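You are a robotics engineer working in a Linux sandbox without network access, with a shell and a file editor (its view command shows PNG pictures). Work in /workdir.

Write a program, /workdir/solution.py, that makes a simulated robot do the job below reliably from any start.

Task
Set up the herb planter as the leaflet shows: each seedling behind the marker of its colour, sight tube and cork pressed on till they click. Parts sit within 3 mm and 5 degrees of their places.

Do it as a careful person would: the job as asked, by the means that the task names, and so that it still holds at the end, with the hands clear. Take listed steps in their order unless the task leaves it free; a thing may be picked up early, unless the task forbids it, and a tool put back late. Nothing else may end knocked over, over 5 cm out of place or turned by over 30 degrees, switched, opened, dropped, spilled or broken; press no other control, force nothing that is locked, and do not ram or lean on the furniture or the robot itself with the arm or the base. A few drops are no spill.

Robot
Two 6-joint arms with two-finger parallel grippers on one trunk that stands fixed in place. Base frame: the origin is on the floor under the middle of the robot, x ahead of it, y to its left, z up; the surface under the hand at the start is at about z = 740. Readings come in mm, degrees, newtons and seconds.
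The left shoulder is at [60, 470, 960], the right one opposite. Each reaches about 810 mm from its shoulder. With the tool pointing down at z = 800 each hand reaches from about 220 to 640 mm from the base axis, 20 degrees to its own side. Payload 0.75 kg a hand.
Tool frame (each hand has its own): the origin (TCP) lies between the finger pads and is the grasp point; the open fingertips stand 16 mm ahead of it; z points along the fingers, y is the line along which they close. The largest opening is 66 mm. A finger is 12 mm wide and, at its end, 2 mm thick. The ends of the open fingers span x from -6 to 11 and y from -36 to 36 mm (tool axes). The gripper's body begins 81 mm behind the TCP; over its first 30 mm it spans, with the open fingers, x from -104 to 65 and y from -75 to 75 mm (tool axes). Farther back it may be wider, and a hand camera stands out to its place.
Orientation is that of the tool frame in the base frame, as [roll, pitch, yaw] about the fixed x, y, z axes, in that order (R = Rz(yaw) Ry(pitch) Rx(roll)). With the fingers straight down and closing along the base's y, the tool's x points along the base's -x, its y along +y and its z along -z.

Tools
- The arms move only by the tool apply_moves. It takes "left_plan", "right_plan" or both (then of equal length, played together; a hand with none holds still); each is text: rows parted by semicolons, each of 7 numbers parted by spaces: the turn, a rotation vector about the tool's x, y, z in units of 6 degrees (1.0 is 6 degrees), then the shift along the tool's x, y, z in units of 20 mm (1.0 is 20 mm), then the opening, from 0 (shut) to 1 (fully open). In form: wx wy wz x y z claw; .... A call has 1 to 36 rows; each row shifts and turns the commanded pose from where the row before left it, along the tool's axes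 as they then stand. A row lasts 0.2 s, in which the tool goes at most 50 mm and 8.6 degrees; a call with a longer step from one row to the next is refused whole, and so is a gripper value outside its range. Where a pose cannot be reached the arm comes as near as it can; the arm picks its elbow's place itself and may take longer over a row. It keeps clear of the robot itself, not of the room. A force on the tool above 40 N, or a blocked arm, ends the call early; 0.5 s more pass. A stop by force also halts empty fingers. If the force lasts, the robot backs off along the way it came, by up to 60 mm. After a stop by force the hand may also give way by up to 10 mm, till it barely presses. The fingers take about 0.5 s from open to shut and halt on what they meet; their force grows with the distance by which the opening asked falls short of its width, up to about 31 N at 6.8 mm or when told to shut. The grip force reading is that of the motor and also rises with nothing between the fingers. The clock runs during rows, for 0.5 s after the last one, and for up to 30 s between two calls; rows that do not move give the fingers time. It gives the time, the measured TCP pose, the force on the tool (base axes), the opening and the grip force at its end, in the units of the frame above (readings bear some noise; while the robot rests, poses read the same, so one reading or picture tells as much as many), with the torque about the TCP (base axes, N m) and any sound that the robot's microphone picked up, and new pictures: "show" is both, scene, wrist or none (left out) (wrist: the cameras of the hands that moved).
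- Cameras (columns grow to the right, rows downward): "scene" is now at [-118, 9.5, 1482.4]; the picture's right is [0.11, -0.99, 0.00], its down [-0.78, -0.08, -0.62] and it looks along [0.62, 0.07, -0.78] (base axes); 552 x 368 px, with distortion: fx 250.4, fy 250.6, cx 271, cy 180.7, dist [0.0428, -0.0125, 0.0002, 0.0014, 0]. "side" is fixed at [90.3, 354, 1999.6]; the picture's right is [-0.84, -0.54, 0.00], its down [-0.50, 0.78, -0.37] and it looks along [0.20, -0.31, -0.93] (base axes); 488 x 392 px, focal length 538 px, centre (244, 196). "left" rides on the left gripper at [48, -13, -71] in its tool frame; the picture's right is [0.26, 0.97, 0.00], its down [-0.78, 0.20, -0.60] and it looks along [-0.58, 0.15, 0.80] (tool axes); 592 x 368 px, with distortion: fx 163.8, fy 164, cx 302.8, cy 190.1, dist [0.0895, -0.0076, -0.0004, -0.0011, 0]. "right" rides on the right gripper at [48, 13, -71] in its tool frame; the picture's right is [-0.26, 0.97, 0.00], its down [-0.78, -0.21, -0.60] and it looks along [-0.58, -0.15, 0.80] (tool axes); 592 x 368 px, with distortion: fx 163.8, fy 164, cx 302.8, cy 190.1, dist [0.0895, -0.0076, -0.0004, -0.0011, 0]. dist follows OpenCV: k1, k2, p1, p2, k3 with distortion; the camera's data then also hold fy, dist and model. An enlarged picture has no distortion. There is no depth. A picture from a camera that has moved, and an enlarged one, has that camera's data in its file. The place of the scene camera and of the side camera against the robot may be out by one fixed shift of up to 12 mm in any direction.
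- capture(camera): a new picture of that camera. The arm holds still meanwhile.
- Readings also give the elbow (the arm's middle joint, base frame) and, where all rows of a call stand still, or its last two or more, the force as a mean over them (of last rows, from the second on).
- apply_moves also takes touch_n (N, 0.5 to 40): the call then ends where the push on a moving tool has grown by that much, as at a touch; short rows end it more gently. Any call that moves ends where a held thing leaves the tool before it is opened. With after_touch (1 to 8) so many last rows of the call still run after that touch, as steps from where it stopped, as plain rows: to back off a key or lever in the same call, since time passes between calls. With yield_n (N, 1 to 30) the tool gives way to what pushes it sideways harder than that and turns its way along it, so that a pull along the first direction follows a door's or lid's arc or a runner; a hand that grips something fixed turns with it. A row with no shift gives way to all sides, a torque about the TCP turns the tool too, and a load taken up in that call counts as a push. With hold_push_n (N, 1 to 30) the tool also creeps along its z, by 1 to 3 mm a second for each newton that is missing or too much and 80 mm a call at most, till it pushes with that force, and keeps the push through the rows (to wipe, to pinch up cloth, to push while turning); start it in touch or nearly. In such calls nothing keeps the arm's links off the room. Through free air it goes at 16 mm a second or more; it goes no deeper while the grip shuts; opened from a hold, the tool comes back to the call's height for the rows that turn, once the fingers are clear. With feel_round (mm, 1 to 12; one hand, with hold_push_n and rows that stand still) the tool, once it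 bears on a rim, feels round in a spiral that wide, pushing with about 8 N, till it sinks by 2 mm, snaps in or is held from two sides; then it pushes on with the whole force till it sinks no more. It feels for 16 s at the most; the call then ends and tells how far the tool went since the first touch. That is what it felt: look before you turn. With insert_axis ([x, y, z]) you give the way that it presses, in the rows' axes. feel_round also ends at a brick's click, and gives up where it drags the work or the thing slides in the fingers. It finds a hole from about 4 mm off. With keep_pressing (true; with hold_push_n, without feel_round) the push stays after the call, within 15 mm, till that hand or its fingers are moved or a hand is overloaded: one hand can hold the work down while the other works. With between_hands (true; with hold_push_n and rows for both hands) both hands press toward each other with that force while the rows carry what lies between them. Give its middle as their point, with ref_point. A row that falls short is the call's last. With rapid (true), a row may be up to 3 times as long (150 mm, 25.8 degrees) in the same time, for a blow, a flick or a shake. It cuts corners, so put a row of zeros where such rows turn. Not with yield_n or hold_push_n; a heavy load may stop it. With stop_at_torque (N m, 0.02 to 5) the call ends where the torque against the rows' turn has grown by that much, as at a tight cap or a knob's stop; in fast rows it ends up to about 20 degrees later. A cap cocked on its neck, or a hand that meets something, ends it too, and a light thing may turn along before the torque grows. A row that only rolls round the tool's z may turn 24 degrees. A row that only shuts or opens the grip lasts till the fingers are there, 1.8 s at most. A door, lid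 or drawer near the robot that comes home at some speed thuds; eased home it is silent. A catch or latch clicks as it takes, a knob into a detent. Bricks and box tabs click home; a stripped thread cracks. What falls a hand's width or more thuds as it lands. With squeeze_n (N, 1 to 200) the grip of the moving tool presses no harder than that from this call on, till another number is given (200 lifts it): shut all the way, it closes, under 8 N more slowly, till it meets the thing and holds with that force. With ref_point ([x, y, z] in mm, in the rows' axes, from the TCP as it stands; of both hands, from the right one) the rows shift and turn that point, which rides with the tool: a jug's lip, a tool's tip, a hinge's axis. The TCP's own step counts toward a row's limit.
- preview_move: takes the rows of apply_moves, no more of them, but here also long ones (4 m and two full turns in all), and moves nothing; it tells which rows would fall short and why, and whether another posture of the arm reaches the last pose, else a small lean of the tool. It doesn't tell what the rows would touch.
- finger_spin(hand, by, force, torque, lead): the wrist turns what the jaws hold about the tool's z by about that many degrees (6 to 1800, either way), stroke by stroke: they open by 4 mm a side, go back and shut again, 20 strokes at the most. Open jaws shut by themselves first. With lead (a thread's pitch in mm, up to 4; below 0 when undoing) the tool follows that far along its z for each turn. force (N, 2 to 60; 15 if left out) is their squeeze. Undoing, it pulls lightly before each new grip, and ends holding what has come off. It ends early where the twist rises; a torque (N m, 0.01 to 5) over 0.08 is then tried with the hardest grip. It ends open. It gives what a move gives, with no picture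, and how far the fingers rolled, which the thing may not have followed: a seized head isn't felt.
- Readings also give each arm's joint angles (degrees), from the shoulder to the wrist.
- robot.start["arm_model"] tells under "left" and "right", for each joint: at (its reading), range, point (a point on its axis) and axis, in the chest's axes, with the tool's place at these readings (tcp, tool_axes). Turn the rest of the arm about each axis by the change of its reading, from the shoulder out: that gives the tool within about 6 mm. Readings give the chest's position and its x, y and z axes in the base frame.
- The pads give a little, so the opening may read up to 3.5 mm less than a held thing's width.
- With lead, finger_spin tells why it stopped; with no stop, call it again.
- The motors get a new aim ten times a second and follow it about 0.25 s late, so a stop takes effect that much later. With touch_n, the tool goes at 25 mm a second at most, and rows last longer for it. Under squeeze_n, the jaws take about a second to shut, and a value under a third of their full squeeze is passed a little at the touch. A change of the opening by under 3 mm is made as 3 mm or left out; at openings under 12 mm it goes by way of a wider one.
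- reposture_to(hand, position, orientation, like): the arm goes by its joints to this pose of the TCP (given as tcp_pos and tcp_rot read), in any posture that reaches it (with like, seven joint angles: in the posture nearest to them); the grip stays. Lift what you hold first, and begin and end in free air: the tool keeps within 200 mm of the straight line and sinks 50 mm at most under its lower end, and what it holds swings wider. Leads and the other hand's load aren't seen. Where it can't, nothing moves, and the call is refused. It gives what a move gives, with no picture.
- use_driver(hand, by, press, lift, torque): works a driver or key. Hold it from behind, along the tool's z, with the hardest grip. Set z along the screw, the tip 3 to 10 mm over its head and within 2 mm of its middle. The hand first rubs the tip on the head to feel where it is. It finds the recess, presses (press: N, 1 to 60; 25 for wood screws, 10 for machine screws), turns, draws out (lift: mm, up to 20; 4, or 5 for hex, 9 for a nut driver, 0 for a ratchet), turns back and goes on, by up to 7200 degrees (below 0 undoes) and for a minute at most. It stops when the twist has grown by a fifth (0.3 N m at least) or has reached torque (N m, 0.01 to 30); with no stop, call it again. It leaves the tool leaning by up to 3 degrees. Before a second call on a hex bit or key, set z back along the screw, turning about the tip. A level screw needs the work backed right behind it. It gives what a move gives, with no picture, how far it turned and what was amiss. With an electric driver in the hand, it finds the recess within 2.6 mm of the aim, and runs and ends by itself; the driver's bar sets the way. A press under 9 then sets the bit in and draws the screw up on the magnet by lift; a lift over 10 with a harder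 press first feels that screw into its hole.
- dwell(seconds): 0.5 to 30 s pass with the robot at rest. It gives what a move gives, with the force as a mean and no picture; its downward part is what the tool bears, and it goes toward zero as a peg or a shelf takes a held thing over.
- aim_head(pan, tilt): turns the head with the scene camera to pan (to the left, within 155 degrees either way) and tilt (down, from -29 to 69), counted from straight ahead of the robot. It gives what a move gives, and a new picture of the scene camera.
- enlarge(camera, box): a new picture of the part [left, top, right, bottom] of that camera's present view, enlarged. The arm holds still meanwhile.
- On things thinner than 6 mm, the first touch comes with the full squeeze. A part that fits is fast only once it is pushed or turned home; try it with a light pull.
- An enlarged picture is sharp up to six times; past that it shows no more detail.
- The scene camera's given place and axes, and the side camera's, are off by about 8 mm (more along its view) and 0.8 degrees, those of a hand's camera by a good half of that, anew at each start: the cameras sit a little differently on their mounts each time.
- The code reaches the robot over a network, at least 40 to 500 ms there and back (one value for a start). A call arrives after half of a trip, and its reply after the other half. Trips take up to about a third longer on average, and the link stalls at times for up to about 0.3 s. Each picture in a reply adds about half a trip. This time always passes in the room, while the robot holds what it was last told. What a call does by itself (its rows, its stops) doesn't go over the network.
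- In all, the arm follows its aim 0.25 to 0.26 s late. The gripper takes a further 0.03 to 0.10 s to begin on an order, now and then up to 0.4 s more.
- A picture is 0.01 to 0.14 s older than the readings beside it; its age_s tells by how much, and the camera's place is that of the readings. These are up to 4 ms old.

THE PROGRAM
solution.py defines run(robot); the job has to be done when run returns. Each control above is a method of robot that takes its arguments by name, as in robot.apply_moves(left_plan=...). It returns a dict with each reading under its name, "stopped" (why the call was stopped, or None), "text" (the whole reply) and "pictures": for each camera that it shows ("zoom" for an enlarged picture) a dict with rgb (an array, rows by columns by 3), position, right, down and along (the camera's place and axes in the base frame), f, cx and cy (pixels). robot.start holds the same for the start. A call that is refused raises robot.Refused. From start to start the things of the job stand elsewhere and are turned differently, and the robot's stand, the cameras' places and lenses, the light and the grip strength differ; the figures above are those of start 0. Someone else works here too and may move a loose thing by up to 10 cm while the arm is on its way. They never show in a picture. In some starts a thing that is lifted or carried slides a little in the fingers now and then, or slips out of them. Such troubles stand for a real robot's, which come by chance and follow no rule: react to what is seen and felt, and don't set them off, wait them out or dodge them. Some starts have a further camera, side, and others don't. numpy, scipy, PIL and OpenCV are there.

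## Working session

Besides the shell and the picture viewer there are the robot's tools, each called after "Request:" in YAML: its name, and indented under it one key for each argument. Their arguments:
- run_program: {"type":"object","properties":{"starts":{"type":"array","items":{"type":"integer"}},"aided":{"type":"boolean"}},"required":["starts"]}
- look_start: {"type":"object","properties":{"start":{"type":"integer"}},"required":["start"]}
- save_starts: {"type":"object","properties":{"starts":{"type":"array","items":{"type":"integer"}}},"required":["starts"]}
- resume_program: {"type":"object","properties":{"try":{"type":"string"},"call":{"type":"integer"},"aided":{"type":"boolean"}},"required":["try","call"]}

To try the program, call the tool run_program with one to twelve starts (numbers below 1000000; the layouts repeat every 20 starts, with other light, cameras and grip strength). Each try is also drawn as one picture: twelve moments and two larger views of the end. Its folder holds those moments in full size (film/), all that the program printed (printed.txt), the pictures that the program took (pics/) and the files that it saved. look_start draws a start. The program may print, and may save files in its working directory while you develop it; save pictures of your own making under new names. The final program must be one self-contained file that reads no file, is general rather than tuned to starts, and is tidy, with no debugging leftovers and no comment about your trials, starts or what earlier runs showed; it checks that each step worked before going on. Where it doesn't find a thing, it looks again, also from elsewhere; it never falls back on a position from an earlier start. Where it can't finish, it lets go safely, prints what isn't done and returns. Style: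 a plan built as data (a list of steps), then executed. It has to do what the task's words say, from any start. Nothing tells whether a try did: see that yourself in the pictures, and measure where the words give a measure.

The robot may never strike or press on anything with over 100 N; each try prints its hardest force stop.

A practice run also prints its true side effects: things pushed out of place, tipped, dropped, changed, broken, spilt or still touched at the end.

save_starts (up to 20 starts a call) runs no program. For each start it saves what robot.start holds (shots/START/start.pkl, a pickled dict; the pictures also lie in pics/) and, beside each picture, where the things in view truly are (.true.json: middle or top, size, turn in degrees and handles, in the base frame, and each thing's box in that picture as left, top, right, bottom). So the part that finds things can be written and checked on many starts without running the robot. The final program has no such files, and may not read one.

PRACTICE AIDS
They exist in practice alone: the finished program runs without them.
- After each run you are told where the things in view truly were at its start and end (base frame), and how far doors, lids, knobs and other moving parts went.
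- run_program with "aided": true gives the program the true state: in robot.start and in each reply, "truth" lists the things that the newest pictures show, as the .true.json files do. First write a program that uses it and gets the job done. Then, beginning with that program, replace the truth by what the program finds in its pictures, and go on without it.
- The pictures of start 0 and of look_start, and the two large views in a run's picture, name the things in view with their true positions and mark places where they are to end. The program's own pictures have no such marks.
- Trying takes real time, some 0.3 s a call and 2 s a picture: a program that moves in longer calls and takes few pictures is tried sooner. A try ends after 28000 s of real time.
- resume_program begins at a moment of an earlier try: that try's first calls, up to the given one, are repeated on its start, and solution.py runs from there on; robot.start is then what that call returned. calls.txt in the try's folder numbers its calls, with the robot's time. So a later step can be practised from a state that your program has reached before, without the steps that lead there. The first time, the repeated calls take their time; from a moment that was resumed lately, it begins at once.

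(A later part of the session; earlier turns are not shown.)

```bash
cd /workdir && cat src/30_vision.py src/40_chain.py
```

```text
# ---------------------------------------------------------------------------------- vision

# Shares of a thing's edges that a picture has to show.
FAINT, SHOWN, FOUND, SURE = 0.45, 0.6, 0.66, 0.8


class View:
    """One picture with its lens. mount is the camera's pose in the frame that bears it.

    drift is how that frame has moved since the first of the pictures that are fitted together.
    """

    def __init__(self, picture, mount=None):
        self.rgb = np.asarray(picture['rgb'])[:, :, :3].astype(np.float32)
        self.size = np.array(self.rgb.shape[1::-1])
        self.focal = np.array([picture['f'], picture.get('fy') or picture['f']], float)
        self.centre = np.array([picture['cx'], picture['cy']], float) - 0.5
        self.dist = np.zeros(5) if picture.get('dist') is None else np.array(picture['dist'], float)
        left, _, right = np.linalg.svd(np.c_[picture['right'], picture['down'], picture['along']])
        self.given = pose(picture['position'], left @ right)
        self.mount, self.drift = np.eye(4) if mount is None else mount, np.eye(4)

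    def project(self, points):
        points = carry(inverse(self.mount), points)
        depth = np.maximum(points[..., 2], 1e-3)
        x, y = points[..., 0] / depth, points[..., 1] / depth
        k1, k2, p1, p2, k3 = self.dist
        rr = np.minimum(x * x + y * y, 5.0)
        gain = 1 + rr * (k1 + rr * (k2 + rr * k3))
        bent = np.stack([x * gain + 2 * p1 * x * y + p2 * (rr + 2 * x * x),
                         y * gain + p1 * (rr + 2 * y * y) + 2 * p2 * x * y], axis=-1)
        return bent * self.focal + self.centre

    def slopes(self, points):
        """How the pixels of points move with the points: an array of 2 x 3 matrices."""
        pixels = self.project(points)
        return np.stack([(self.project(points + 0.01 * way) - pixels) / 0.01
                         for way in np.eye(3)], axis=-1)

    def shows(self, points, margin=4.0):
        pixels = self.project(points)
        return ((pixels > margin) & (pixels < self.size - 1 - margin)).all(axis=-1) \
            & (unit(points - self.mount[:3, 3]) @ self.mount[:3, 2] > 0.4)

    def sample(self, pixels, image=None):
        """The picture's values at an array of pixels (rows by columns by 2)."""
        pixels, image = pixels.astype(np.float32), self.rgb if image is None else image
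        return np.hstack([cv2.remap(image, part, None, cv2.INTER_LINEAR,
                                    borderMode=cv2.BORDER_REPLICATE)
                          for part in np.array_split(pixels, pixels.shape[1] // 30000 + 1, 1)])


class Body:
    """A shape in a fit. Its pose is in the world, or in the bearer's frame if it rides along.

    slack holds how far the pose may be off (3 shifts, 3 turns about the pivot); a body without
    it is fixed. A body moves along with each of its bases. One that is not used only hides others.
    """

    def __init__(self, shape, frame, slack=None, rides=False, used=True, pivot=(0, 0, 0)):
        self.shape, self.pose, self.pivot = shape, frame, pose(pivot)
        self.start = frame @ self.pivot
        self.slack = None if slack is None else np.array(slack, float)
        self.rides, self.used, self.bases = rides, used, []
        self.seen, self.support = 0, 0.0

    def shows(self, share=FAINT):
        """Whether the last fit found that share of the body's edges, as far as they are in view."""
        return self.seen <= 12 or self.support > share

    def before(self, bearer):
        return self.pose if self.rides else inverse(bearer) @ self.pose

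    def way_back(self):
        return step_between(self.pose @ self.pivot, self.start)


def trace(bodies, bearer, eye, rays, ground):
    """The distance, stuff and normal of what each ray meets first, in the bearer's frame."""
    depth, stuff = np.full(len(rays), np.inf), np.full(len(rays), STUFF[ground])
    normal = np.zeros((len(rays), 3))
    for body in bodies:
        frame = body.before(bearer)
        t, kind, facing = body.shape.trace(carry(inverse(frame), eye), rays @ frame[:3, :3])
        first = t < depth
        depth[first], stuff[first] = t[first], kind[first]
        normal[first] = facing[first] @ frame[:3, :3].T
    return depth, stuff, normal * -np.sign((normal * rays).sum(axis=1, keepdims=True))


def likeness(got, sides, leeway):
    """How well the tints on the two sides of edges agree with the stuffs expected there."""
    wanted = tint(TONES[sides])[:, :, None]
    sheen = tint(TONES[STUFF['board']]) - wanted
    share = (((got - wanted) * sheen).sum(axis=-1, keepdims=True)
             / ((sheen ** 2).sum(axis=-1, keepdims=True) + 1e-3)).clip(-0.5, 0.75)
    wanted = wanted + GLOSS[sides][:, :, None, None] * share * sheen
    change = wanted[1] - wanted[0]
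    error = np.linalg.norm(got[1] - got[0] - change, axis=-1)
    return np.exp(-0.5 * (error / (0.13 + 0.4 * np.linalg.norm(change, axis=-1))) ** 2
                  - 0.5 * ((got - wanted) ** 2).sum(axis=(0, 3)) / leeway ** 2)


class Probes:
    """The visible edge points of the bodies in one view, and the colour steps found across them."""

    SPACING = 3.0
    CHOICES = 4

    def __init__(self, view, bearer, bodies, ground='table'):
        self.view, eye, bearer = view, view.mount[:3, 3], bearer @ view.drift
        rows = [np.zeros((0, 11))]
        for index, body in enumerate(bodies):
            frame = body.before(bearer)
            curves = body.shape.edges(carry(inverse(frame), eye)) if body.used else []
            if not curves:
                continue
            local, tangent = (np.vstack(part) for part in zip(*curves))
            number = np.repeat(np.arange(len(curves)), [len(curve[0]) for curve in curves])
            points = carry(frame, local)
            steps = np.linalg.norm(np.diff(view.project(points), axis=0, prepend=0), axis=1)
            run = np.cumsum(steps.clip(0, self.SPACING)) // self.SPACING
            keep = view.shows(points) & (np.diff(run, prepend=-1) > 0)
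            rows.append(np.c_[local, points, tangent @ frame[:3, :3].T,
                              0 * number + index, number][keep])
        rows = np.vstack(rows)
        points, tangent = rows[:, 3:6], rows[:, 6:9]
        length = np.linalg.norm(points - eye, axis=1)
        across = unit(np.cross(points - eye, tangent))
        slopes = view.slopes(points)
        normal = unit(np.einsum('nij,nj->ni', slopes, tangent))[:, ::-1] * (1, -1)
        gain = np.einsum('ni,nij,nj->n', normal, slopes, across)
        normal *= np.sign(gain)[:, None]
        pixel_wide = across / np.maximum(np.abs(gain), 1e-3)[:, None]
        offsets = (0, -1.3, 1.3, -4, 4)
        rays = unit(np.vstack([points - eye + k * pixel_wide for k in offsets]))
        depth, stuff, facing = (part.reshape(len(offsets), len(rows), *part.shape[1:])
                                for part in trace(bodies, bearer, eye, rays, ground))
        front = depth < length - 1.5
        keep = ~front[0] | (~(front[1] & front[2]) & (np.abs(depth[0] - length) < 6))
        keep &= (stuff != STUFF['unknown']).all(axis=0)
        keep &= (stuff[1] != stuff[2]) | ((facing[1] * facing[2]).sum(axis=1) < 0.8) \
            | (np.abs(np.minimum(depth[1], 1e4) - np.minimum(depth[2], 1e4)) > 12)
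        self.local, self.sides = rows[keep, :3], stuff[1:3, keep]
        self.body, self.edge = rows[keep, 9].astype(int), (rows[keep, 9:] @ (1000, 1)).astype(int)
        self.say = np.bincount(self.edge)[self.edge].clip(3) ** -0.5
        self.normal, self.pixel = normal[keep], view.project(points[keep])
        self.gain = np.abs(gain[keep])
        self.found, self.merit = np.zeros((2, len(self.pixel), self.CHOICES))

    def search(self, reach):
        """Finds the colour steps within reach pixels, and rates them by the colours expected."""
        if not len(self.pixel):
            return
        run = np.arange(-reach - 3.5, reach + 3.6, 0.5)
        line = self.pixel[:, None] + run[:, None] * self.normal[:, None]
        along = self.normal[:, None, ::-1] * (1, -1)
        rgb = sum(self.view.sample(line + k * along) for k in (-1.2, 0, 1.2)) / 3
        rgb = cv2.GaussianBlur(rgb, (7, 1), 1.0)
        tone = tones(rgb)
        merit = likeness(tint(np.stack([tone[:, 1:-9], tone[:, 9:-1]])), self.sides, 0.4)
        strength = np.linalg.norm(tone[:, 6:-4] - tone[:, 4:-6], axis=-1)
        merit *= strength ** 2 / (strength ** 2 + 0.09 ** 2)
        rise = np.linalg.norm(rgb[:, 6:-4] - rgb[:, 4:-6], axis=-1)
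        low, peak, high = rise[:, :-2], rise[:, 1:-1], rise[:, 2:]
        merit = merit[:, 1:-1] * ((peak >= low) & (peak > high))
        place = run[6:-6] + 0.25 * (high - low) / np.maximum(2 * peak - low - high, 1e-6)
        best = np.argsort(-merit, axis=1)[:, :self.CHOICES]
        self.merit = np.take_along_axis(merit, best, axis=1)
        self.found = np.where(self.merit > 0, np.take_along_axis(place, best, axis=1), 0.0)

    def match(self, moved, blur, some=slice(None)):
        """Each probe's way to its likeliest step and its trust, were the model moved so far."""
        miss = self.found[some] - moved[..., None]
        weight = self.merit[some] * np.exp(-0.5 * (miss / blur) ** 2)
        total = weight.sum(axis=-1)
        return (weight * miss).sum(axis=-1) / (total + 1e-9), total / (total + 0.15)

    def weights(self, trust, scale):
        """The probes' weights. Those on one edge share its errors, so they count as few."""
        shared = np.bincount(self.edge, trust)[self.edge] / 2.5
        return trust / (0.2 * scale + shared * ((0.15 * self.gain) ** 2 + (0.15 * scale) ** 2))

    def slopes(self, bearer, bodies, loose):
        """How the probes move across their edges with each unknown, and how far they have moved."""
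        rows, bearer = np.zeros((len(self.pixel), 6 + 6 * len(loose))), bearer @ self.view.drift
        outer, points = np.zeros((2, len(self.pixel), 3))
        for index in np.unique(self.body):
            mine = self.body == index
            outer[mine] = carry(bodies[index].pose, self.local[mine])
            points[mine] = carry(bodies[index].before(bearer), self.local[mine])
        moved = ((self.view.project(points) - self.pixel) * self.normal).sum(axis=1)
        pulls = np.einsum('ni,nij->nj', self.normal, self.view.slopes(points))
        for index in np.unique(self.body):
            body, mine = bodies[index], self.body == index
            pull = pulls[mine] if body.rides else pulls[mine] @ bearer[:3, :3].T

            def about(frame):
                return np.c_[pull, np.radians(np.cross(outer[mine] - frame[:3, 3], pull))]

            if not body.rides:
                rows[mine, :6] = -about(bearer)
            for number, mover in enumerate(loose, 1):
                if mover is body or mover in body.bases:
                    rows[mine, 6 * number:6 * number + 6] = about(mover.pose @ mover.pivot)
        return rows, moved

    def best_guess(self, rows, moved, slack, reach):
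        """The step of six unknowns, among random ones in their slack, that most edges favour."""
        some = np.flatnonzero(rows.any(axis=1))
        some = some[::len(some) // 300 + 1]
        random, best = np.random.default_rng(0), np.zeros(6)
        for width in (1.2, 0.5, 0.25) if len(some) else ():
            steps = best + np.vstack([np.zeros(6), random.normal(size=(700, 6))]) * slack * width
            blur = max(1.2, reach * width / 7)
            trust = self.match(moved[some] + steps @ rows[some].T, blur, some)[1]
            cost = ((steps / np.maximum(slack, 1e-3)) ** 2).sum(axis=1)
            best = steps[np.argmax(np.average(trust, 1, self.say[some]) - 0.003 * cost)]
        return best


class Fit:
    """Fits the pose of a camera's bearer, and of the bodies that have slack, to pictures."""

    def __init__(self, bearer, slack, bodies):
        self.start, self.bearer, self.bodies = bearer, bearer, bodies
        self.loose = [body for body in bodies if body.slack is not None]
        self.slacks = np.array([slack] + [body.slack for body in self.loose], float).clip(1e-3)
        self.doubt, self.support = np.diag(self.slacks[0] ** 2), 0.0

    def way_back(self):
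        """The steps that lead each pose back to where it started."""
        return np.array([step_between(self.bearer, self.start)]
                        + [body.way_back() for body in self.loose])

    def nudge(self, steps):
        self.bearer = nudged(self.bearer, steps[0])
        for mover, step in zip(self.loose, steps[1:]):
            change = nudged(mover.pose @ mover.pivot, step) @ inverse(mover.pose @ mover.pivot)
            mover.pose = change @ mover.pose
            for body in self.bodies:
                if mover in body.bases:
                    body.pose, body.start = change @ body.pose, change @ body.start

    def run(self, views, reaches):
        """Runs a round for each of the reaches, which are search ranges in the first view's pixels.

        A first reach of 7 or more begins with a wide search. Each body is told the share of its
        edges that the views show.
        """
        scales = [min(view.focal[0] / views[0].focal[0], 3.0) for view in views]
        for number, reach in enumerate(reaches):
            probes = [Probes(view, self.bearer, self.bodies) for view in views]
            for probe, scale in zip(probes, scales):
                probe.search(np.ceil(reach * scale))
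            if number == 0 and reach >= 7:
                self._leap(probes[0], reach)
            for blur in np.geomspace(min(reach / 2.5, 3.0), max(reach / 12, 0.7), 4):
                self._improve(probes, scales, blur)
        return self

    def _leap(self, probe, reach):
        for index in np.flatnonzero(self.slacks.max(axis=1) > 1):
            rows, moved = probe.slopes(self.bearer, self.bodies, self.loose)
            steps = np.zeros(self.slacks.shape)
            steps[index] = probe.best_guess(rows[:, 6 * index:6 * index + 6], moved,
                                            self.slacks[index], reach)
            self.nudge(steps)

    def _improve(self, probes, scales, blur):
        matrix = np.diag(self.slacks.ravel() ** -2)
        vector, tally = matrix @ self.way_back().ravel(), np.zeros((len(self.bodies), 3))
        for probe, scale in zip(probes, scales):
            rows, moved = probe.slopes(self.bearer, self.bodies, self.loose)
            miss, trust = probe.match(moved, blur * np.sqrt(scale))
            weight = probe.weights(trust, scale)
            matrix += rows.T @ (rows * weight[:, None])
            vector += rows.T @ (miss * weight)
            np.add.at(tally, probe.body, np.c_[trust >= 0, probe.say, probe.say * (trust > 0.45)])
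        self.nudge(np.linalg.solve(matrix, vector).reshape(-1, 6))
        self.doubt = np.linalg.inv(matrix)[:6, :6]
        for body, (seen, total, found) in zip(self.bodies, tally):
            body.seen, body.support = int(seen), found / max(total, 1e-3)
        _, total, found = tally[[not body.rides for body in self.bodies]].sum(axis=0)
        self.support = found / max(total, 5)


def scan(view, camera, shape, attitudes, places, step, each=40):
    """Poses of a shape, best first, whose outline shows the right colours in the view.

    Each of the attitudes (poses about the origin) is tried at each of the places, step mm apart,
    and gives that many poses.
    """
    if not len(places):
        return []
    middle, found = places.mean(axis=0), []
    wide = 0.8 * step * view.focal[0] / norm(middle - (camera @ view.mount)[:3, 3])
    tints = tint(tones(cv2.GaussianBlur(view.rgb, (0, 0), 0.4 * wide)))
    for attitude in attitudes:
        probes = Probes(view, camera, [Body(shape, pose(middle) @ attitude)], 'board')
        outline = np.flatnonzero(probes.sides[0] != probes.sides[1])
        spots, score = places, [0.0]
        for count, kept in ((9, len(places) // 30 + 40), (60, each)) if len(outline) else ():
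            some = outline[np.linspace(0, len(outline) - 1, count).astype(int)]
            pixels = view.project(carry(inverse(camera @ view.drift),
                                        carry(attitude, probes.local[some])[:, None] + spots))
            got = np.stack([view.sample(pixels + k * probes.normal[some, None], tints)
                            for k in (-wide, wide)])
            contrast = ((got[1] - got[0]) ** 2).sum(axis=-1)
            score = (likeness(got, probes.sides[:, some], 0.25)
                     * contrast / (contrast + 0.05 ** 2)).mean(axis=0)
            order = np.argsort(-score)[:kept]
            spots, score = spots[order], score[order]
        found += [(value, pose(spot) @ attitude) for value, spot in zip(score, spots)]
    return sorted(found, key=lambda entry: -entry[0])


@dataclass
class Patch:
    """A patch of colour: a view that shows nothing else, and points just before what it hides."""
    view: View
    points: np.ndarray
    size: int

    @property
    def middle(self):
        return np.median(self.points, axis=0)


def patches(view, camera, bodies, colour):
    """The largest patches of a colour that the bodies do not explain, in an enlarged view."""
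    eye, seen = view.mount[:3, 3], tint(tones(view.rgb[::2, ::2]))
    pixels = np.dstack(np.meshgrid(*(np.arange(0, size, 2) for size in view.size)))
    rays = np.insert((pixels - view.centre) / view.focal, 2, 1, axis=2) @ view.mount[:3, :3].T
    rays = unit(rays).reshape(-1, 3)
    depth, behind, _ = trace(bodies, camera, eye, rays, 'table')
    eye, rays = carry(camera, eye), rays @ camera[:3, :3].T
    points = eye + rays * (np.minimum(depth, (TABLE - eye[2]) / rays[:, 2]) - 10)[:, None]
    usual, modelled = tint(TONES[behind]).reshape(seen.shape), behind != STUFF['unknown']
    seen -= np.median((seen - usual).reshape(-1, 3)[modelled], axis=0)
    odds = np.linalg.norm(seen - usual, axis=2) \
        - np.linalg.norm(seen - tint(TONES[STUFF[colour]]), axis=2)
    mask = ((odds > 0.1) & modelled.reshape(odds.shape)).astype(np.uint8)
    labels = cv2.connectedComponents(cv2.morphologyEx(mask, cv2.MORPH_OPEN, np.ones((3, 3))))[1]
    for label in 1 + np.argsort(-np.bincount(labels.ravel())[1:])[:12]:
        blank, patch = copy(view), labels == label
        blank.rgb = cv2.resize(np.float32(np.where(patch[..., None], COLOURS[colour],
                                                   COLOURS['board'])), view.size.tolist())
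        yield Patch(blank, points[patch.ravel()][::patch.sum() // 150 + 1], patch.sum())


# The straight edges of a finger's outline, with y counted from its tip's inner face.
FINGER_EDGES = [((-4.0, 0.4, 12.7), (-23.9, 5.9, -43.4), 24),
                ((7.3, 3.8, 13.8), (12.6, 14.2, -11.0), 14),
                ((-0.9, 0.1, 16.0), (5.0, 0.1, 16.0), 5)]


def finger_points(points, gap):
    """Points of one finger, as they lie on each of the two at this opening."""
    return [(np.asarray(points, float) + (0, gap / 2, 0)) * (1, sign, 1) for sign in (1, -1)]


def find_mount(given, shots):
    """The hand camera's pose in the tool frame, from the dark outline of the fingers.

    Each shot is a view and the fingers' opening in it. Also returns how sharp the outline is.
    """
    line = np.vstack([np.linspace(a, b, count) for a, b, count in FINGER_EDGES])
    ahead = np.vstack([np.tile(np.subtract(b, a), (count, 1)) for a, b, count in FINGER_EDGES])
    brights = [cv2.GaussianBlur(view.rgb.max(axis=2), (0, 0), 0.8) for view, _ in shots]

    def outline(step, offset=0.0):
        pixels = []
        for view, gap in shots:
            view.mount = nudged(given, step)
            pixels.append(view.project(np.vstack(finger_points(line + offset, gap))))
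        return np.array(pixels)

    def across(pixels, run):
        return np.array([view.sample(points[:, None] + run[:, None] * normal[:, None], bright)
                         for (view, _), bright, points, normal
                         in zip(shots, brights, pixels, normals)])

    step = np.zeros(6)
    normals = unit(outline(step, 0.01 * ahead) - outline(step))[..., ::-1] * (1, -1)
    normals *= np.sign(((outline(step) - outline(step, (6, 3, -5) - line)) * normals).sum(
        axis=-1, keepdims=True))
    shifts, score = np.mgrid[-16:16.1:1.0, -12:12.1:1.0, -18:18.1:1.5].reshape(3, -1).T, 0
    for (view, gap), bright, normal in zip(shots, brights, normals):
        pixels = view.project(np.vstack(finger_points(line, gap)) - shifts[:, None])
        outside, inside = (tones(view.sample(pixels + k * normal, bright)) for k in (3, -3))
        score = score + (outside - inside).clip(-0.3, 0.5).mean(axis=1)
    step[:3] = shifts[score.argmax()]
    prior = 1 / np.array([7, 7, 7, 0.35, 0.35, 0.35]) ** 2
    for reach in (6, 4, 3, 3, 3):
        pixels, run = outline(step), np.arange(-reach, reach + 0.01, 0.25)
        level = across(pixels, run).reshape(-1, len(run))
        rise = (level[:, 4:] - level[:, :-4]) * np.exp(-0.5 * (run[2:-2] / reach) ** 2)
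        miss = run[2:-2][rise.argmax(axis=1)]
        weight = (rise.max(axis=1) / 15).clip(0, 1) / (1 + (miss * 5 / reach) ** 2)
        rows = np.array([((outline(step + 0.01 * way) - pixels) * normals).sum(axis=-1).ravel()
                         for way in np.eye(6)]).T / 0.01
        step = step + np.linalg.solve(
            rows.T @ (rows * weight[:, None]) / len(shots) + np.diag(prior),
            rows.T @ (miss * weight) / len(shots) - prior * step)
    return nudged(given, step), np.percentile(weight.reshape(-1, len(line)).mean(axis=0), 25)


def finger_masks(gap):
    """Rough solids round the fingers, which hide what lies behind them."""
    blade = [(x, y, 16.5) for x in (-3.3, 7.4) for y in (-0.2, 3.2)] \
        + [(x, y, -50) for x in (-27, 19) for y in (6.0, 30)]
    bulge = [(x, y, z) for x, z in ((8, -34), (28, -48), (28, -58), (-28, -80), (15, -80))
             for y in (5.5, 35 - 0.4 * abs(x))]
    shape = Shape()
    for points in finger_points(blade, gap) + finger_points(bulge, gap):
        shape.hull('unknown', points)
    return Body(shape, np.eye(4), rides=True, used=False)


# ---------------------------------------------------------------------------------- kinematics

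JOINTS = [0, 1, 3, 4, 5, 6]
FULL_LENGTH = 602.0
CRANK = 12.5


class Chain:
    """The six joints of one arm, from the model that the robot gives at its start."""

    def __init__(self, start, side):
        model = start['arm_model'][side]
        chest = pose(start['chest position'], np.array(start['chest axes'], float).T)
        self.at = np.array(model['at'], float)[JOINTS]
        self.limits = np.array(model['range'], float)[JOINTS]
        self.limits[2, 0] = CRANK + 3
        self.points = carry(chest, np.array(model['point'])[JOINTS])
        self.axes = unit(np.array(model['axis'], float)[JOINTS] @ chest[:3, :3].T)
        left, _, right = np.linalg.svd(np.array(model['tool_axes'], float).T)
        self.tool = chest @ pose(model['tcp'], left @ right)
        self.shoulder, self.wrist = self.points[1], carry(inverse(self.tool), self.points[4])

    def links(self, angles):
        """The tool's pose, and a point on each joint's axis and that axis."""
        frame, points, axes = np.eye(4), [], []
        for point, axis, angle in zip(self.points, self.axes, angles - self.at):
            points.append(carry(frame, point))
            axes.append(frame[:3, :3] @ axis)
            spin = turn(axis * angle)
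            frame = frame @ pose(point - spin @ point, spin)
        return frame @ self.tool, np.array(points), np.array(axes)

    def slopes(self, angles):
        """The tool's pose, and its shift and turn for a degree of each joint."""
        tool, points, axes = self.links(angles)
        return tool, np.c_[np.radians(np.cross(axes, tool[:3, 3] - points)), axes].T

    def posture(self, goal):
        """Nearly the joint angles that reach goal with the elbow up and the wrist bent forward."""
        arm = carry(goal, self.wrist) - self.shoulder
        fold, slope = np.degrees(np.arccos([min(norm(arm) / FULL_LENGTH, 1), unit(arm)[2]]))
        waist = np.degrees(np.arctan2(arm[1], arm[0])) * self.axes[0, 2]
        angles = np.array([waist, slope - fold - CRANK, 2 * fold + CRANK, 0, 0, 0])
        straight, _, axes = self.links(angles)
        forearm = np.c_[np.cross(axes[4], axes[3]), axes[4], axes[3]]
        bent = Rotation.from_matrix(forearm.T @ goal[:3, :3] @ straight[:3, :3].T @ forearm)
        angles[3:] = bent.as_euler('ZYZ', degrees=True) * (1, 1, np.sign(axes[5] @ axes[3]))
        return angles

    def solve(self, goal, angles):
        """The joint angles near the given ones that come closest to goal, and the miss in mm."""
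        scale = np.array([1, 1, 1, 3, 3, 3.0])
        for _ in range(40):
            tool, slopes = self.slopes(angles)
            miss, slopes = step_between(tool, goal) * scale, slopes * scale[:, None]
            if norm(miss) < 0.01:
                break
            step = np.linalg.solve(slopes.T @ slopes + 0.01 * np.eye(6), slopes.T @ miss)
            angles = np.clip(angles + step * min(1, 20 / np.abs(step).max()), *self.limits.T)
        return angles, norm(miss)
```

```bash
cd /workdir && cat src/45_bench.py
```

```text
# ---------------------------------------------------------------------------------- the map

FIXED = (0, 0, 0, 0, 0, 0)
RESTING = (0.4, 0.4, 0, 0, 0, 0.2)
STANDING = (1, 1, 0, 0, 0, 0.5)
SWIVELLING = (1, 1, 0, 0, 0, 5)
ASKEW = (4, 4, 8, 8, 8, 8)
HEAD_SLACK = (14, 14, 14, 0.8, 0.8, 0.8)
TWIST = 2.6


class Part:
    """A thing on the bench. step is the step that put it in its place, if any did."""

    def __init__(self, name):
        self.name, self.kind, self.pose, self.last = name, KINDS[name], None, None
        self.step, self.clicked = None, False

    def body(self, slack=None, used=True):
        return Body(self.kind.shape, self.pose, slack, used=used)

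    def lose(self, frame):
        """Takes the part off the map, and notes the pose that it had last."""
        self.pose, self.last, self.step, self.clicked = None, frame, None, False


def lattice(frame, half, step):
    """Points step apart on a level rectangle about the frame's origin."""
    xs, ys = (np.arange(-size, size + 0.1, pitch) for size, pitch in np.broadcast(half, step))
    return carry(frame, [(x, y, 0) for x in xs for y in ys])


def yaws(middle, reach, step):
    return [upright((0, 0, 0), middle + yaw) for yaw in np.arange(-reach, reach + 0.1, step)]


def distinct(found, count):
    """The first few of a scan's poses that lie well apart."""
    frames = []
    for _, frame in found:
        if len(frames) < count and all(norm(frame[:3, 3] - other[:3, 3]) > 12 for other in frames):
            frames.append(frame)
    return frames


def likeliest(trials, needed):
    """The pose of the best trial, if it has the support needed."""
    return max([(needed, None), *trials], key=FIRST)[1]


def enlarged(robot, camera, view, bearer, points):
    """An enlarged view of the same camera that just shows the points."""
    pixels = view.project(carry(inverse(bearer), points))
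    low, high = pixels.min(axis=0), pixels.max(axis=0)
    half = view.size / 2 * np.clip(((high - low) / view.size).max(), 1 / 6, 0.9)
    middle = ((low + high) / 2).clip(half, view.size - half)
    box = [int(value) for value in (*(middle - half), *(middle + half))]
    zoom = View(robot.enlarge(camera=camera, box=box)['pictures']['zoom'], view.mount)
    zoom.drift = view.mount @ inverse(view.given) @ zoom.given @ inverse(view.mount)
    return zoom


def box_corners(low, high):
    return np.array([(x, y, z) for x in (low[0], high[0]) for y in (low[1], high[1])
                     for z in (low[2], high[2])], float)


def herb_colour(view, camera, body, others):
    """The herb colour that is most like what the view shows of a seedling's cup or a marker."""
    colours = [colour for colour, _ in HERBS.values()]
    points = np.random.default_rng(0).uniform(body.shape.low, body.shape.high, (200, 3))
    points, eye = carry(body.before(camera), points), view.mount[:3, 3]
    depth, stuff, _ = trace([body], camera, eye, unit(points - eye), 'table')
    shown = np.isin(stuff, [STUFF[colour] for colour in colours]) \
        & (depth < trace(others, camera, eye, unit(points - eye), 'table')[0])
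    if not shown.any():
        return None
    seen = np.median(tint(tones(view.sample(view.project(points[None, shown]))))[0], axis=0)
    return min(colours, key=lambda colour: norm(seen - tint(TONES[STUFF[colour]])))


class Bench:
    """Where the parts are, as the head camera sees them. The trough sets the map's frame."""

    def __init__(self, robot):
        self.robot, self.fix = robot, np.eye(4)
        names = ['trough', 'board'] + [step.kind for step in PLAN]
        self.parts = [Part(name) for name in sorted(names, key=list(KINDS).index)]
        self.trough, self.board = self.parts[:2]

    def known(self, *besides):
        return [part for part in self.parts if part.pose is not None and part not in besides]

    def placed(self, name):
        """The part that the step of this name has put in place."""
        bases = {'trough': self.trough, 'board': self.board}
        return {**bases, **{part.step.name: part for part in self.known() if part.step}}.get(name)

    def seat(self, step):
        return self.placed(step.base).pose @ pose(step.at)

    def berths(self, part):
        """The steps, not yet done, whose place would take the part."""
        return [step for step in PLAN if step.kind.split()[-1] == part.name.split()[-1]
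                and self.placed(step.base) and not self.placed(step.name)]

    def stack(self, part):
        """The part and those that it rests on, from the lowest up."""
        return (self.stack(self.placed(part.step.base)) if part.step else []) + [part]

    def load(self, part):
        """The parts that rest on this one."""
        return [other for other in self.known(part) if part in self.stack(other)]

    def shift(self, part, frame):
        """Gives a part a new pose. What rests on it goes along."""
        for other in self.load(part):
            other.pose = frame @ inverse(part.pose) @ other.pose
        part.pose = frame

    def bodies(self, slacks=None):
        """A body for each known part, linked as they are stacked. slacks override the usual."""
        usual = {part: RESTING if part.step else STANDING for part in self.known(self.board)}
        bodies = {part: part.body({**usual, **(slacks or {})}.get(part)) for part in self.known()}
        for part, body in bodies.items():
            body.bases = [bodies[base] for base in self.stack(part)[:-1]]
        return bodies

    def ground(self, points, part):
        """The points where they are free for the part, at the height of what it would rest on."""
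        points = np.c_[points[:, :2], np.full(len(points), self.board.pose[2, 3] - BOARD[2])]
        others = self.known(part, *self.load(part))
        for other in others:
            if other.kind.floor:
                over = np.abs(carry(inverse(other.pose), points)[:, :2]) < other.kind.floor[:2]
                level = other.pose[2, 3] + other.kind.floor[2]
                points[:, 2] = np.maximum(points[:, 2], level * over.all(axis=1))
        for other in others:
            foot = carry(inverse(other.pose), points + 4 * UP)
            points = points[other.kind.shape.clearance(foot) > 3]
        return points

    def fit_trough(self, view, frame, share):
        """Fits the trough and then the head camera, set nearer to it by that share at first."""
        trough = Body(self.trough.kind.shape, frame, (6, 6, 0, 0, 0, 3))
        camera = pose(share * (frame - view.given)[:3, 3]) @ view.given
        Fit(camera, FIXED, [trough]).run([view], (12, 5))
        camera = Fit(camera, HEAD_SLACK, [trough]).run([view], (5, 3, 2)).bearer
        return trough.support - abs(share), trough.pose, camera

    def find_kit(self):
        """Turns the head till it sees the trough, and finds the board under that."""
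        area = lattice(pose((520, 0, TABLE + BOARD[2])), (260, 400), 8)
        for pan, tilt in ((0, 52), (0, 42), (25, 48), (-25, 48)):
            view = View(self.robot.aim_head(pan=pan, tilt=tilt)['pictures']['scene'])
            score, frame = scan(view, view.given, self.trough.kind.shape, yaws(0, 45, 5), area,
                                8)[0]
            if score < 0.4:
                continue
            view = enlarged(self.robot, 'scene', view, view.given,
                            carry(frame, box_corners((-300, -300, 0), (120, 300, 0))))
            support, frame, camera = max((self.fit_trough(view, frame, share)
                                          for share in (0, -0.02, 0.02)), key=FIRST)
            if support > FOUND:
                self.trough.pose, self.fix = frame, camera @ inverse(view.given)
                self.board.pose = self.search(self.board, view, camera)
            if self.board.pose is not None:
                return
        raise Trouble('the planter kit is not in sight')

    def guesses(self, part, view, camera, area, pitch):
        """Likely poses of a part at this pitch: in a socket or a seat, or loose in the area."""
        shape, yaw = part.kind.shape, yaw_of(self.trough.pose)
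        if part is self.trough or part is self.board:
            places = lattice(self.trough.pose, (150, 150), 6)
            return distinct(scan(view, camera, shape, yaws(yaw, 24, 3), places, 6), 5)
        if pitch % 180:
            step, turns = 4, range(0, 360, 12)
        else:
            step, turns = (3, [0]) if part.kind.round else (5, yaw + np.arange(-60, 60.1, 2.5))
        found = distinct(scan(view, camera, shape, [shape.pitched(pitch, yaw) for yaw in turns],
                              self.ground(lattice(*area, step), part), step), 4)
        return found if pitch else found + [self.seat(berth) for berth in self.berths(part)] \
            + [self.board.pose @ pose((*socket, 0)) for socket in part.kind.sockets]

    def trial(self, part, views, camera, masks, frame, slack, reaches):
        """How well the views show the part and its load, fitted from frame, and at what pose."""
        load = self.load(part)
        others = [*masks, *(other.body(used=False) for other in self.known(part, *load))]
        body = Body(part.kind.shape, frame, slack, pivot=part.kind.shape.middle)
        riders = [Body(other.kind.shape, frame @ inverse(part.pose) @ other.pose) for other in load]
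        for rider in riders:
            rider.bases = [body]
        fit = Fit(camera, FIXED, others + riders + [body]).run(views, reaches)
        right = part.name.split()[0] not in HERBS \
            or herb_colour(views[0], camera, body, others) == part.kind.colour
        return fit.support * (right and body.seen > 12), body.pose

    def at_rest(self, part, views, camera, masks, area, pitches):
        """Trials of the part where it seems to stand or lie in the area, at one of the pitches."""
        return [self.trial(part, views, camera, masks, frame, np.multiply(STANDING, 3), (5, 3, 2))
                for pitch in pitches for frame in self.guesses(part, views[0], camera, area, pitch)]

    def askew(self, part, views, camera, masks, patch):
        """Trials of the part, turned any way, where the first view shows a patch of its colour."""
        shape, found, eye = part.kind.shape, [], (camera @ views[0].mount)[:3, 3]
        attitudes = [pose(-axes @ shape.middle, axes)
                     for axes in Rotation.random(300 if part.kind.round else 800, 0).as_matrix()]
        spins = yaws(0, 180 * bool(part.kind.falls), 5 if part.kind.round else 180)
        for _, frame in scan(patch.view, camera, shape, attitudes, patch.points, 4, 1)[:12]:
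            shifts = np.arange(-16, 41, 2)[:, None] * unit(eye - carry(frame, shape.middle))
            frame = scan(views[-1], camera, shape, [pose(axes=frame[:3, :3])],
                         frame[:3, 3] + shifts, 4, 1)[0][1]
            support, frame = self.trial(part, views, camera, masks, frame, ASKEW, (20, 10, 5, 3))
            way = -UP if fallen(frame) else (1, 0, 0)
            spin = max(spins, key=lambda spin: (frame @ spin)[:3, 0] @ way)
            found.append((support - 0.08, frame @ spin))
        return found

    def propped(self, part, view, camera):
        """Trials of a long part where it lies on the trough's rim or leans on its front."""
        shape, trough, found = part.kind.shape, self.trough.pose, []
        for middle, pitches, bonus in part.kind.props:
            attitudes = [shape.pitched(pitch, yaw_of(trough) + yaw)
                         for pitch, yaw in product(pitches, np.arange(-20, 21, 2.5))]
            places = lattice(trough @ pose(middle), (45, 60), 5)
            for frame in distinct(scan(view, camera, shape, attitudes, places, 5), 3):
                support, frame = self.trial(part, [view], camera, (), frame, ASKEW, (12, 7, 4, 2))
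                found.append((support + bonus, frame))
        return found

    def strays(self, part, view, camera, masks):
        """The patches of the part's colour that the map does not explain, the likeliest first."""
        def weight(patch):
            beyond = np.abs(carry(inverse(self.board.pose), patch.middle)[:2]) - BOARD[:2]
            return patch.size * np.exp(-max(*beyond, 0) / 20)

        return sorted(patches(view, camera, [*masks, *self.bodies().values()], part.kind.colour),
                      key=weight, reverse=True)

    def clues(self, part, view, camera, masks, area):
        """Points of the area at which a hand's view hints at the part."""
        frame = likeliest(self.at_rest(part, [view], camera, masks, area, (0, *part.kind.falls)),
                          FOUND)
        spots = [patch.middle for patch in self.strays(part, view, camera, masks)[:2]]
        return spots if frame is None else [carry(frame, part.kind.shape.middle), *spots]

    def examine(self, part, views, camera, masks, area):
        """The pose in which close views from two sides show the part in the area, if they do."""
        found = self.at_rest(part, views, camera, masks, area, (0, *part.kind.falls))
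        for patch in self.strays(part, views[0], camera, masks)[:1]:
            found += self.askew(part, views, camera, masks, patch)
        return likeliest(found, SHOWN)

    def search(self, part, view, camera):
        """The pose at which the head camera shows the part standing, if it does."""
        found = self.at_rest(part, [view], camera, (), (self.board.pose, BOARD[:2] + 60), [0])
        if part.kind.props:
            found += self.propped(part, view, camera)
        return likeliest(found, SURE if part.kind.holds else SHOWN)

    def refit(self, views, slack):
        """Refines the camera's and the loose parts' poses. Returns the parts that do not show.

        A marker that is twisted in its pocket counts as loose again.
        """
        markers = [part for part in self.known() if part.step and not part.kind.stands]
        bodies = self.bodies(dict.fromkeys(markers, SWIVELLING))
        fit = Fit(self.fix @ views[0].given, slack, list(bodies.values())).run(views, (5, 3, 2))
        self.fix = fit.bearer @ inverse(views[0].given)
        gone = [part for part, body in bodies.items()
                if not body.shows(FOUND if part.kind.holds and not part.step else FAINT)]
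        for part in markers:
            twist = yaw_of(inverse(bodies[self.trough].pose) @ bodies[part].pose)
            if abs((twist + 90) % 180 - 90) > TWIST and part not in gone:
                part.step = None
        for part in self.known(*gone):
            if not part.step:
                self.shift(part, bodies[part].pose)
        return gone

    def survey(self, held=()):
        """Checks each part's place and searches for those that are not where they were."""
        first = self.board.pose is None
        if first:
            self.find_kit()
        view = View(self.robot.capture(camera='scene')['pictures']['scene'])
        corner = (*(BOARD[:2] + 50), 0)
        views = [enlarged(self.robot, 'scene', view, self.fix @ view.given, carry(frame, corners))
                 for frame, corners in (
                     (self.board.pose, box_corners(np.negative(corner), corner)),
                     (self.trough.pose, box_corners((-55, -160, 0), (40, 160, 110))))]
        slack = HEAD_SLACK if first else (1, 1, 1, 0.1, 0.1, 0.1)
        gone = self.refit(views, slack)
        if any(self.trough in self.stack(part) for part in gone):
            frame = self.search(self.trough, views[0], self.fix @ view.given)
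            self.shift(self.trough, self.trough.pose if frame is None else frame)
            gone = self.refit(views, slack)
        for part in self.parts[2:]:
            if not part.step and (part in gone or part in self.known() and tumbled(part.pose)):
                part.lose(part.pose)
        for part in self.parts[2:]:
            if (part.pose is None or part in gone) and part not in held:
                frame = self.search(part, views[0], self.fix @ view.given)
                if frame is not None and not self.load(part):
                    part.pose, part.step = frame, None
        self.refit(views, slack)
```

```bash
cd /workdir && cat src/50_hand.py
```

```text
# ---------------------------------------------------------------------------------- hands

class Gauge:
    """Learns, as a Kalman filter, where the tool truly is for given joint readings.

    The unknowns are an offset of each joint, one of the tool and one of the whole arm.
    """

    def __init__(self, chain):
        self.chain = chain
        self.joints, self.tool, self.base = np.zeros(6), np.eye(4), pose(chain.shoulder)
        self.doubt = np.diag(np.array([3] * 6 + [3, 3, 3, 2, 2, 2, 20, 20, 12, 1, 1, 1.0]) ** 2)

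    def _stand(self):
        return self.base @ pose(-self.chain.shoulder)

    def pose(self, angles):
        return self._stand() @ self.chain.links(angles + self.joints)[0] @ self.tool

    def posture(self, goal):
        return self.chain.posture(inverse(self._stand()) @ goal @ inverse(self.tool)) - self.joints

    def solve(self, goal, angles):
        angles, miss = self.chain.solve(inverse(self._stand()) @ goal @ inverse(self.tool),
                                        angles + self.joints)
        return angles - self.joints, miss

    def arm(self, goal):
        """The line from the shoulder to the wrist with the tool at goal."""
        return carry(goal @ inverse(self.tool), self.chain.wrist) - self.base[:3, 3]

    def _slopes(self, angles):
        tool, slopes = self.chain.slopes(angles + self.joints)
        whole = np.eye(6)
        whole[:3, 3:] = np.radians(np.cross(np.eye(3), tool[:3, 3] - self.chain.shoulder)).T
        return np.hstack([slopes, np.kron(np.eye(2), tool[:3, :3]), whole])

    def spread(self, angles):
        slopes = self._slopes(angles)
        return np.sqrt(np.diag(slopes @ self.doubt @ slopes.T))

    def loosen(self, shift, spin):
        self.doubt[6:12, 6:12] += np.diag([shift ** 2] * 3 + [spin ** 2] * 3)

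    def learn(self, angles, seen, doubt):
        slopes, miss = self._slopes(angles), step_between(self.pose(angles), seen)
        gain = self.doubt @ slopes.T @ np.linalg.inv(slopes @ self.doubt @ slopes.T + doubt)
        step = gain @ miss
        likeliest = nudged(self.pose(angles), slopes @ step)
        self.joints, self.base = self.joints + step[:6], nudged(self.base, step[12:])
        self.tool = self.tool @ inverse(self.pose(angles)) @ likeliest
        self.doubt = self.doubt - gain @ slopes @ self.doubt


class Hand:
    """One arm with its gripper. It is steered by its joints, whose friction is made up for.

    A joint rests at its aim less its sag, give or take its play; strain tells to which side.
    """

    PLAY = np.array([0.14, 0.85, 0.38, 0.1, 0.1, 0.17])
    STIFFNESS = np.radians([43, 265, 227, 10, 45, 10]) * 1000
    SHOULDER = np.eye(6)[1]
    TREMOR = 0.27
    WIDEST = 66.0
    LONGEST = 594.0

    def __init__(self, robot, side):
        self.robot, self.side = robot, side
        self.chain = Chain(robot.start, side)
        self.gauge = Gauge(self.chain)
        self.read(robot.start)
        self.aim, self.opening = self.angles, self.WIDEST
        self.sag, self.sag_doubt = np.zeros(6), 1.0
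        self.friction, self.strain = self.PLAY, np.zeros(6)
        self.given_mount = inverse(self.read_pose) @ View(robot.start['pictures'][side]).given
        self.mount = self.given_mount
        self.home = pose((300, 400 * np.sign(self.chain.shoulder[1]), 1020), tool_axes(0, 0))
        self.part, self.hold, self.held_gap = None, None, 0.0
        self.parked, self.calibrated, self.heard = False, False, ''

    def read(self, reply):
        def value(name):
            return reply[f'{self.side}_{name}']

        self.read_pose = pose(value('tcp_pos'), Rotation.from_euler(
            'xyz', value('tcp_rot'), degrees=True).as_matrix())
        self.angles = self.chain.solve(self.read_pose, np.array(value('joint angles'))[JOINTS])[0]
        self.gap = value('finger_gap')

    def picture(self):
        """A view from the hand's camera. The arm creeps, so its joints are read from that too."""
        view = View(self.robot.capture(camera=self.side)['pictures'][self.side], self.mount)
        self.read_pose = view.given @ inverse(self.given_mount)
        self.angles = self.chain.solve(self.read_pose, self.angles)[0]
        return view

    @property
    def pose(self):
        return self.gauge.pose(self.angles)

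    @property
    def holds(self):
        return self.part is not None and self.gap > max(self.held_gap - 4, 1.5)

    @staticmethod
    def shaken(angles):
        """How far each joint is shaken free of its friction: the wrist and a straight elbow are."""
        return np.array([0, 0, np.clip((80 - angles[2]) / 35, 0, 1), 1, 1, 1])

    def play(self, angles):
        return self.friction * (1 - self.shaken(angles))

    @property
    def mean_angles(self):
        """Where the joints come to rest on average, at the present aim."""
        return self.angles + self.shaken(self.angles) * (self.aim - self.sag - self.angles)

    def command(self, aims, rest=1, **options):
        """Sends the arm through these joint angles, a row each."""
        sent, steps = self.chain.links(self.aim)[0], []
        for angles in aims:
            step = inverse(sent) @ self.chain.links(angles)[0]
            spin, shift = turn_of(step[:3, :3]), step[:3, 3]
            share = 1 / max(1, norm(spin) / 8.4, norm(shift) / 49)
            spin, shift = (share * spin).round(2), (share * shift).round(1)
            sent = sent @ pose(shift, turn(spin))
            steps.append((*spin / 6, *shift / 20))
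        rows = '; '.join(' '.join(f'{value:.5f}' for value in (*step, self.opening / self.WIDEST))
                         for step in steps + [np.zeros(6)] * rest)
        before = self.read_pose
        reply = self.robot.apply_moves(**{f'{self.side}_plan': rows, 'show': 'none'}, **options)
        self.read(reply)
        way = norm(step_between(before, self.read_pose) * (1, 1, 1, 3, 3, 3))
        self.gauge.loosen(0.15 + 0.004 * way, 0.05 + 0.001 * way)
        self.sag_doubt += 0.001 + (0.0015 * way) ** 2
        self.aim = self.angles + self.sag if reply['stopped'] else \
            self.chain.solve(sent, [self.aim, *aims][-1])[0]
        self.heard, self.parked = self.heard + reply['text'], False
        if self.part is not None and not self.holds:
            raise Trouble(f'the {self.part.name} has slipped out of the {self.side} hand')
        if reply['stopped']:
            raise Trouble(reply['stopped'])

    def learn_lag(self, start):
        """Learns the joints' sag and friction from their lag, after a free move from start."""
        lag, play, shaken = self.aim - self.angles, self.play(self.angles), self.shaken(self.angles)
        error = lag - self.strain * play - self.sag
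        gain = self.sag_doubt / (self.sag_doubt + self.TREMOR ** 2)
        sliding = (np.abs(self.angles - start) > 0.15) | (error * self.strain > 0)
        rate = 0.35 * (1 - shaken) * sliding * (np.abs(self.strain) >= 1)
        self.friction = np.clip(self.friction + rate * (1 - gain) * error * self.strain,
                                0.6 * self.PLAY, 1.6 * self.PLAY)
        self.sag = np.clip(self.sag + (shaken * gain + rate * (1 + gain)) * error,
                           lag - 1.3 * play - shaken, lag + 1.3 * play + shaken)
        self.sag_doubt *= 1 - gain

    def follow(self, path, free=True):
        """Moves through a list of joint angles. free tells that it touches nothing at the end."""
        start, aims = self.angles, []
        strain = ((self.aim - start - self.sag) / self.friction).clip(-1.3, 1.3)
        for before, after in zip([start, *path], path):
            strain = np.clip(strain + (after - before) / 0.06, np.minimum(strain, -1),
                             np.maximum(strain, 1))
            if not aims:
                aims.append(before + self.sag + 0.8 * strain * self.play(before))
            aims.append(after + self.sag + strain * self.play(after))
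        for first in range(0, len(aims), 34):
            self.command(aims[first:first + 34])
        self.strain = strain.clip(-1, 1)
        if free:
            self.learn_lag(start)

    def joints_at(self, goal, near):
        angles, miss = self.gauge.solve(goal, near)
        if miss > 1:
            raise Trouble(f'the {self.side} hand cannot reach that far')
        return angles

    def line(self, angles, goal, pace):
        """The joint angles along the straight way from angles to goal, at most pace mm apart."""
        start, path = self.gauge.pose(angles), [angles]
        step = step_between(start, goal)
        for share in np.linspace(0, 1, int(max(norm(step[:3]) / pace, norm(step[3:]) / 5)) + 2)[1:]:
            path.append(self.joints_at(nudged(start, share * step), path[-1]))
        return path[1:]

    def swing(self, angles, goal, pace, bow):
        """The joint angles on a way to goal: each turns evenly, but for a bow toward the robot."""
        end = self.joints_at(goal, self.gauge.posture(goal))
        shares = np.linspace(0, 1, 9)
        frames = [self.gauge.pose(angles + share * (end - angles)) for share in shares]
        steps = np.array([step_between(a, b) for a, b in zip(frames, frames[1:])])
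        count = 8 * max(np.linalg.norm(steps[:, :3], axis=1).max() / pace,
                        np.linalg.norm(steps[:, 3:], axis=1).max() / 6)
        path = []
        for share in np.linspace(0, 1, int(count) + 2)[1:]:
            even = angles + share * (end - angles)
            aside = pose((-bow * np.sin(np.pi * share), 0, 0))
            path.append(self.gauge.solve(aside @ self.gauge.pose(even), even)[0])
        return path

    def move(self, goal, pace=10, free=True):
        self.follow(self.line(self.angles, goal, pace), free)

    def slopes(self, angles, point):
        """How a point that rides with the tool shifts and turns for a degree of each joint."""
        tool, slopes = self.chain.slopes(angles + self.gauge.joints)
        slopes[:3] += np.radians(np.cross(slopes[3:].T, tool[:3, :3] @ point)).T
        return slopes

    def dipped(self, angles, point, height):
        """The angles, with the shoulder alone turned till the riding point is at that height."""
        for _ in range(2):
            rise = height - carry(self.gauge.pose(angles), point)[2]
            angles = angles + np.eye(6)[1] * rise / self.slopes(angles, point)[2, 1]
        return angles

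    def hover(self, goal, point, height):
        """The pose that much over goal from which the shoulder alone leads down to it."""
        angles = self.joints_at(goal, self.gauge.posture(goal))
        return self.gauge.pose(self.dipped(angles, point, carry(goal, point)[2] + height))

    def line_up(self, goal, point):
        """Trims the wrist so that the shoulder alone will lower the riding point to its goal."""
        level, weight = carry(goal, point)[2], 1 / np.array([0.2, 0.2, 0.1, 1, 1, 0.2])
        wrist, trims = np.array([0, 0, 0, 1, 1, 1]), 0
        for _ in range(8):
            start, angles = self.angles, self.dipped(self.mean_angles, point, level)
            miss = step_between(self.gauge.pose(angles) @ pose(point), goal @ pose(point))
            slopes = self.slopes(angles, point) * (wrist + self.SHOULDER)
            change = np.linalg.lstsq(slopes * weight[:, None], miss * weight, 1e-6)[0]
            leans = norm((miss - slopes @ change)[3:5]) > 1.2
            if leans or carry(self.pose, point)[2] < level + 1.5:
                self.move(self.hover(goal, point, 7))
            elif trims > 0 and max(norm(miss[:2]), 2 * abs(miss[5])) < 0.3:
                return
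            else:
                eased = self.strain * (1 - self.SHOULDER)
                self.command([self.aim + change * wrist - eased * self.play(start)])
                self.strain, trims = self.strain - eased, trims + 1
                self.learn_lag(start)

    def sink(self, point, height, depth=0.0):
        """Lowers the riding point by the shoulder, bit by bit, to that depth under height.

        Tells whether it got there. It may meet something at height, and then stops pressing.
        """
        def above():
            return carry(self.pose, point)[2] - height

        angles, aim = self.mean_angles, self.aim.copy()
        target, slack = min(above(), 2 - depth / 4), 8
        for _ in range(10):
            start, target = self.angles, target - min(2.5, above() + depth + 0.5)
            aim[1] = self.dipped(angles, point, height + target)[1] + self.sag[1] + self.friction[1]
            self.ease(aim, self.SHOULDER)
            slack = min(above() - target, 8 if above() > 2 else slack)
            if above() < 0.8 - depth:
                self.learn_lag(start)
                return True
            if above() - target > slack + 4.5:
                break
        return False

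    def push(self, goal, point, force):
        """Bears down with the riding point at its goal, by that force as the joints' give tells."""
        angles = self.joints_at(goal, self.angles)
        give = np.degrees(self.slopes(angles, point)[2]) * -force / self.STIFFNESS
        strain = np.tanh(give / 0.3)
        self.ease(angles + self.sag + give + strain * self.play(angles), strain, 2)

    def relax(self):
        """Takes the strain off the joints, so that the hand stays put when it lets go."""
        self.ease(self.angles + self.sag, np.zeros(6))

    def ease(self, aim, strain, rest=1):
        self.strain = strain
        self.command([self.aim + share * (aim - self.aim) for share in (0.4, 0.7, 1)], rest)

    def set_fingers(self, opening, **options):
        self.opening, self.sag_doubt = min(opening, self.WIDEST), self.sag_doubt + 0.1
        self.command([], 3, **options)
```

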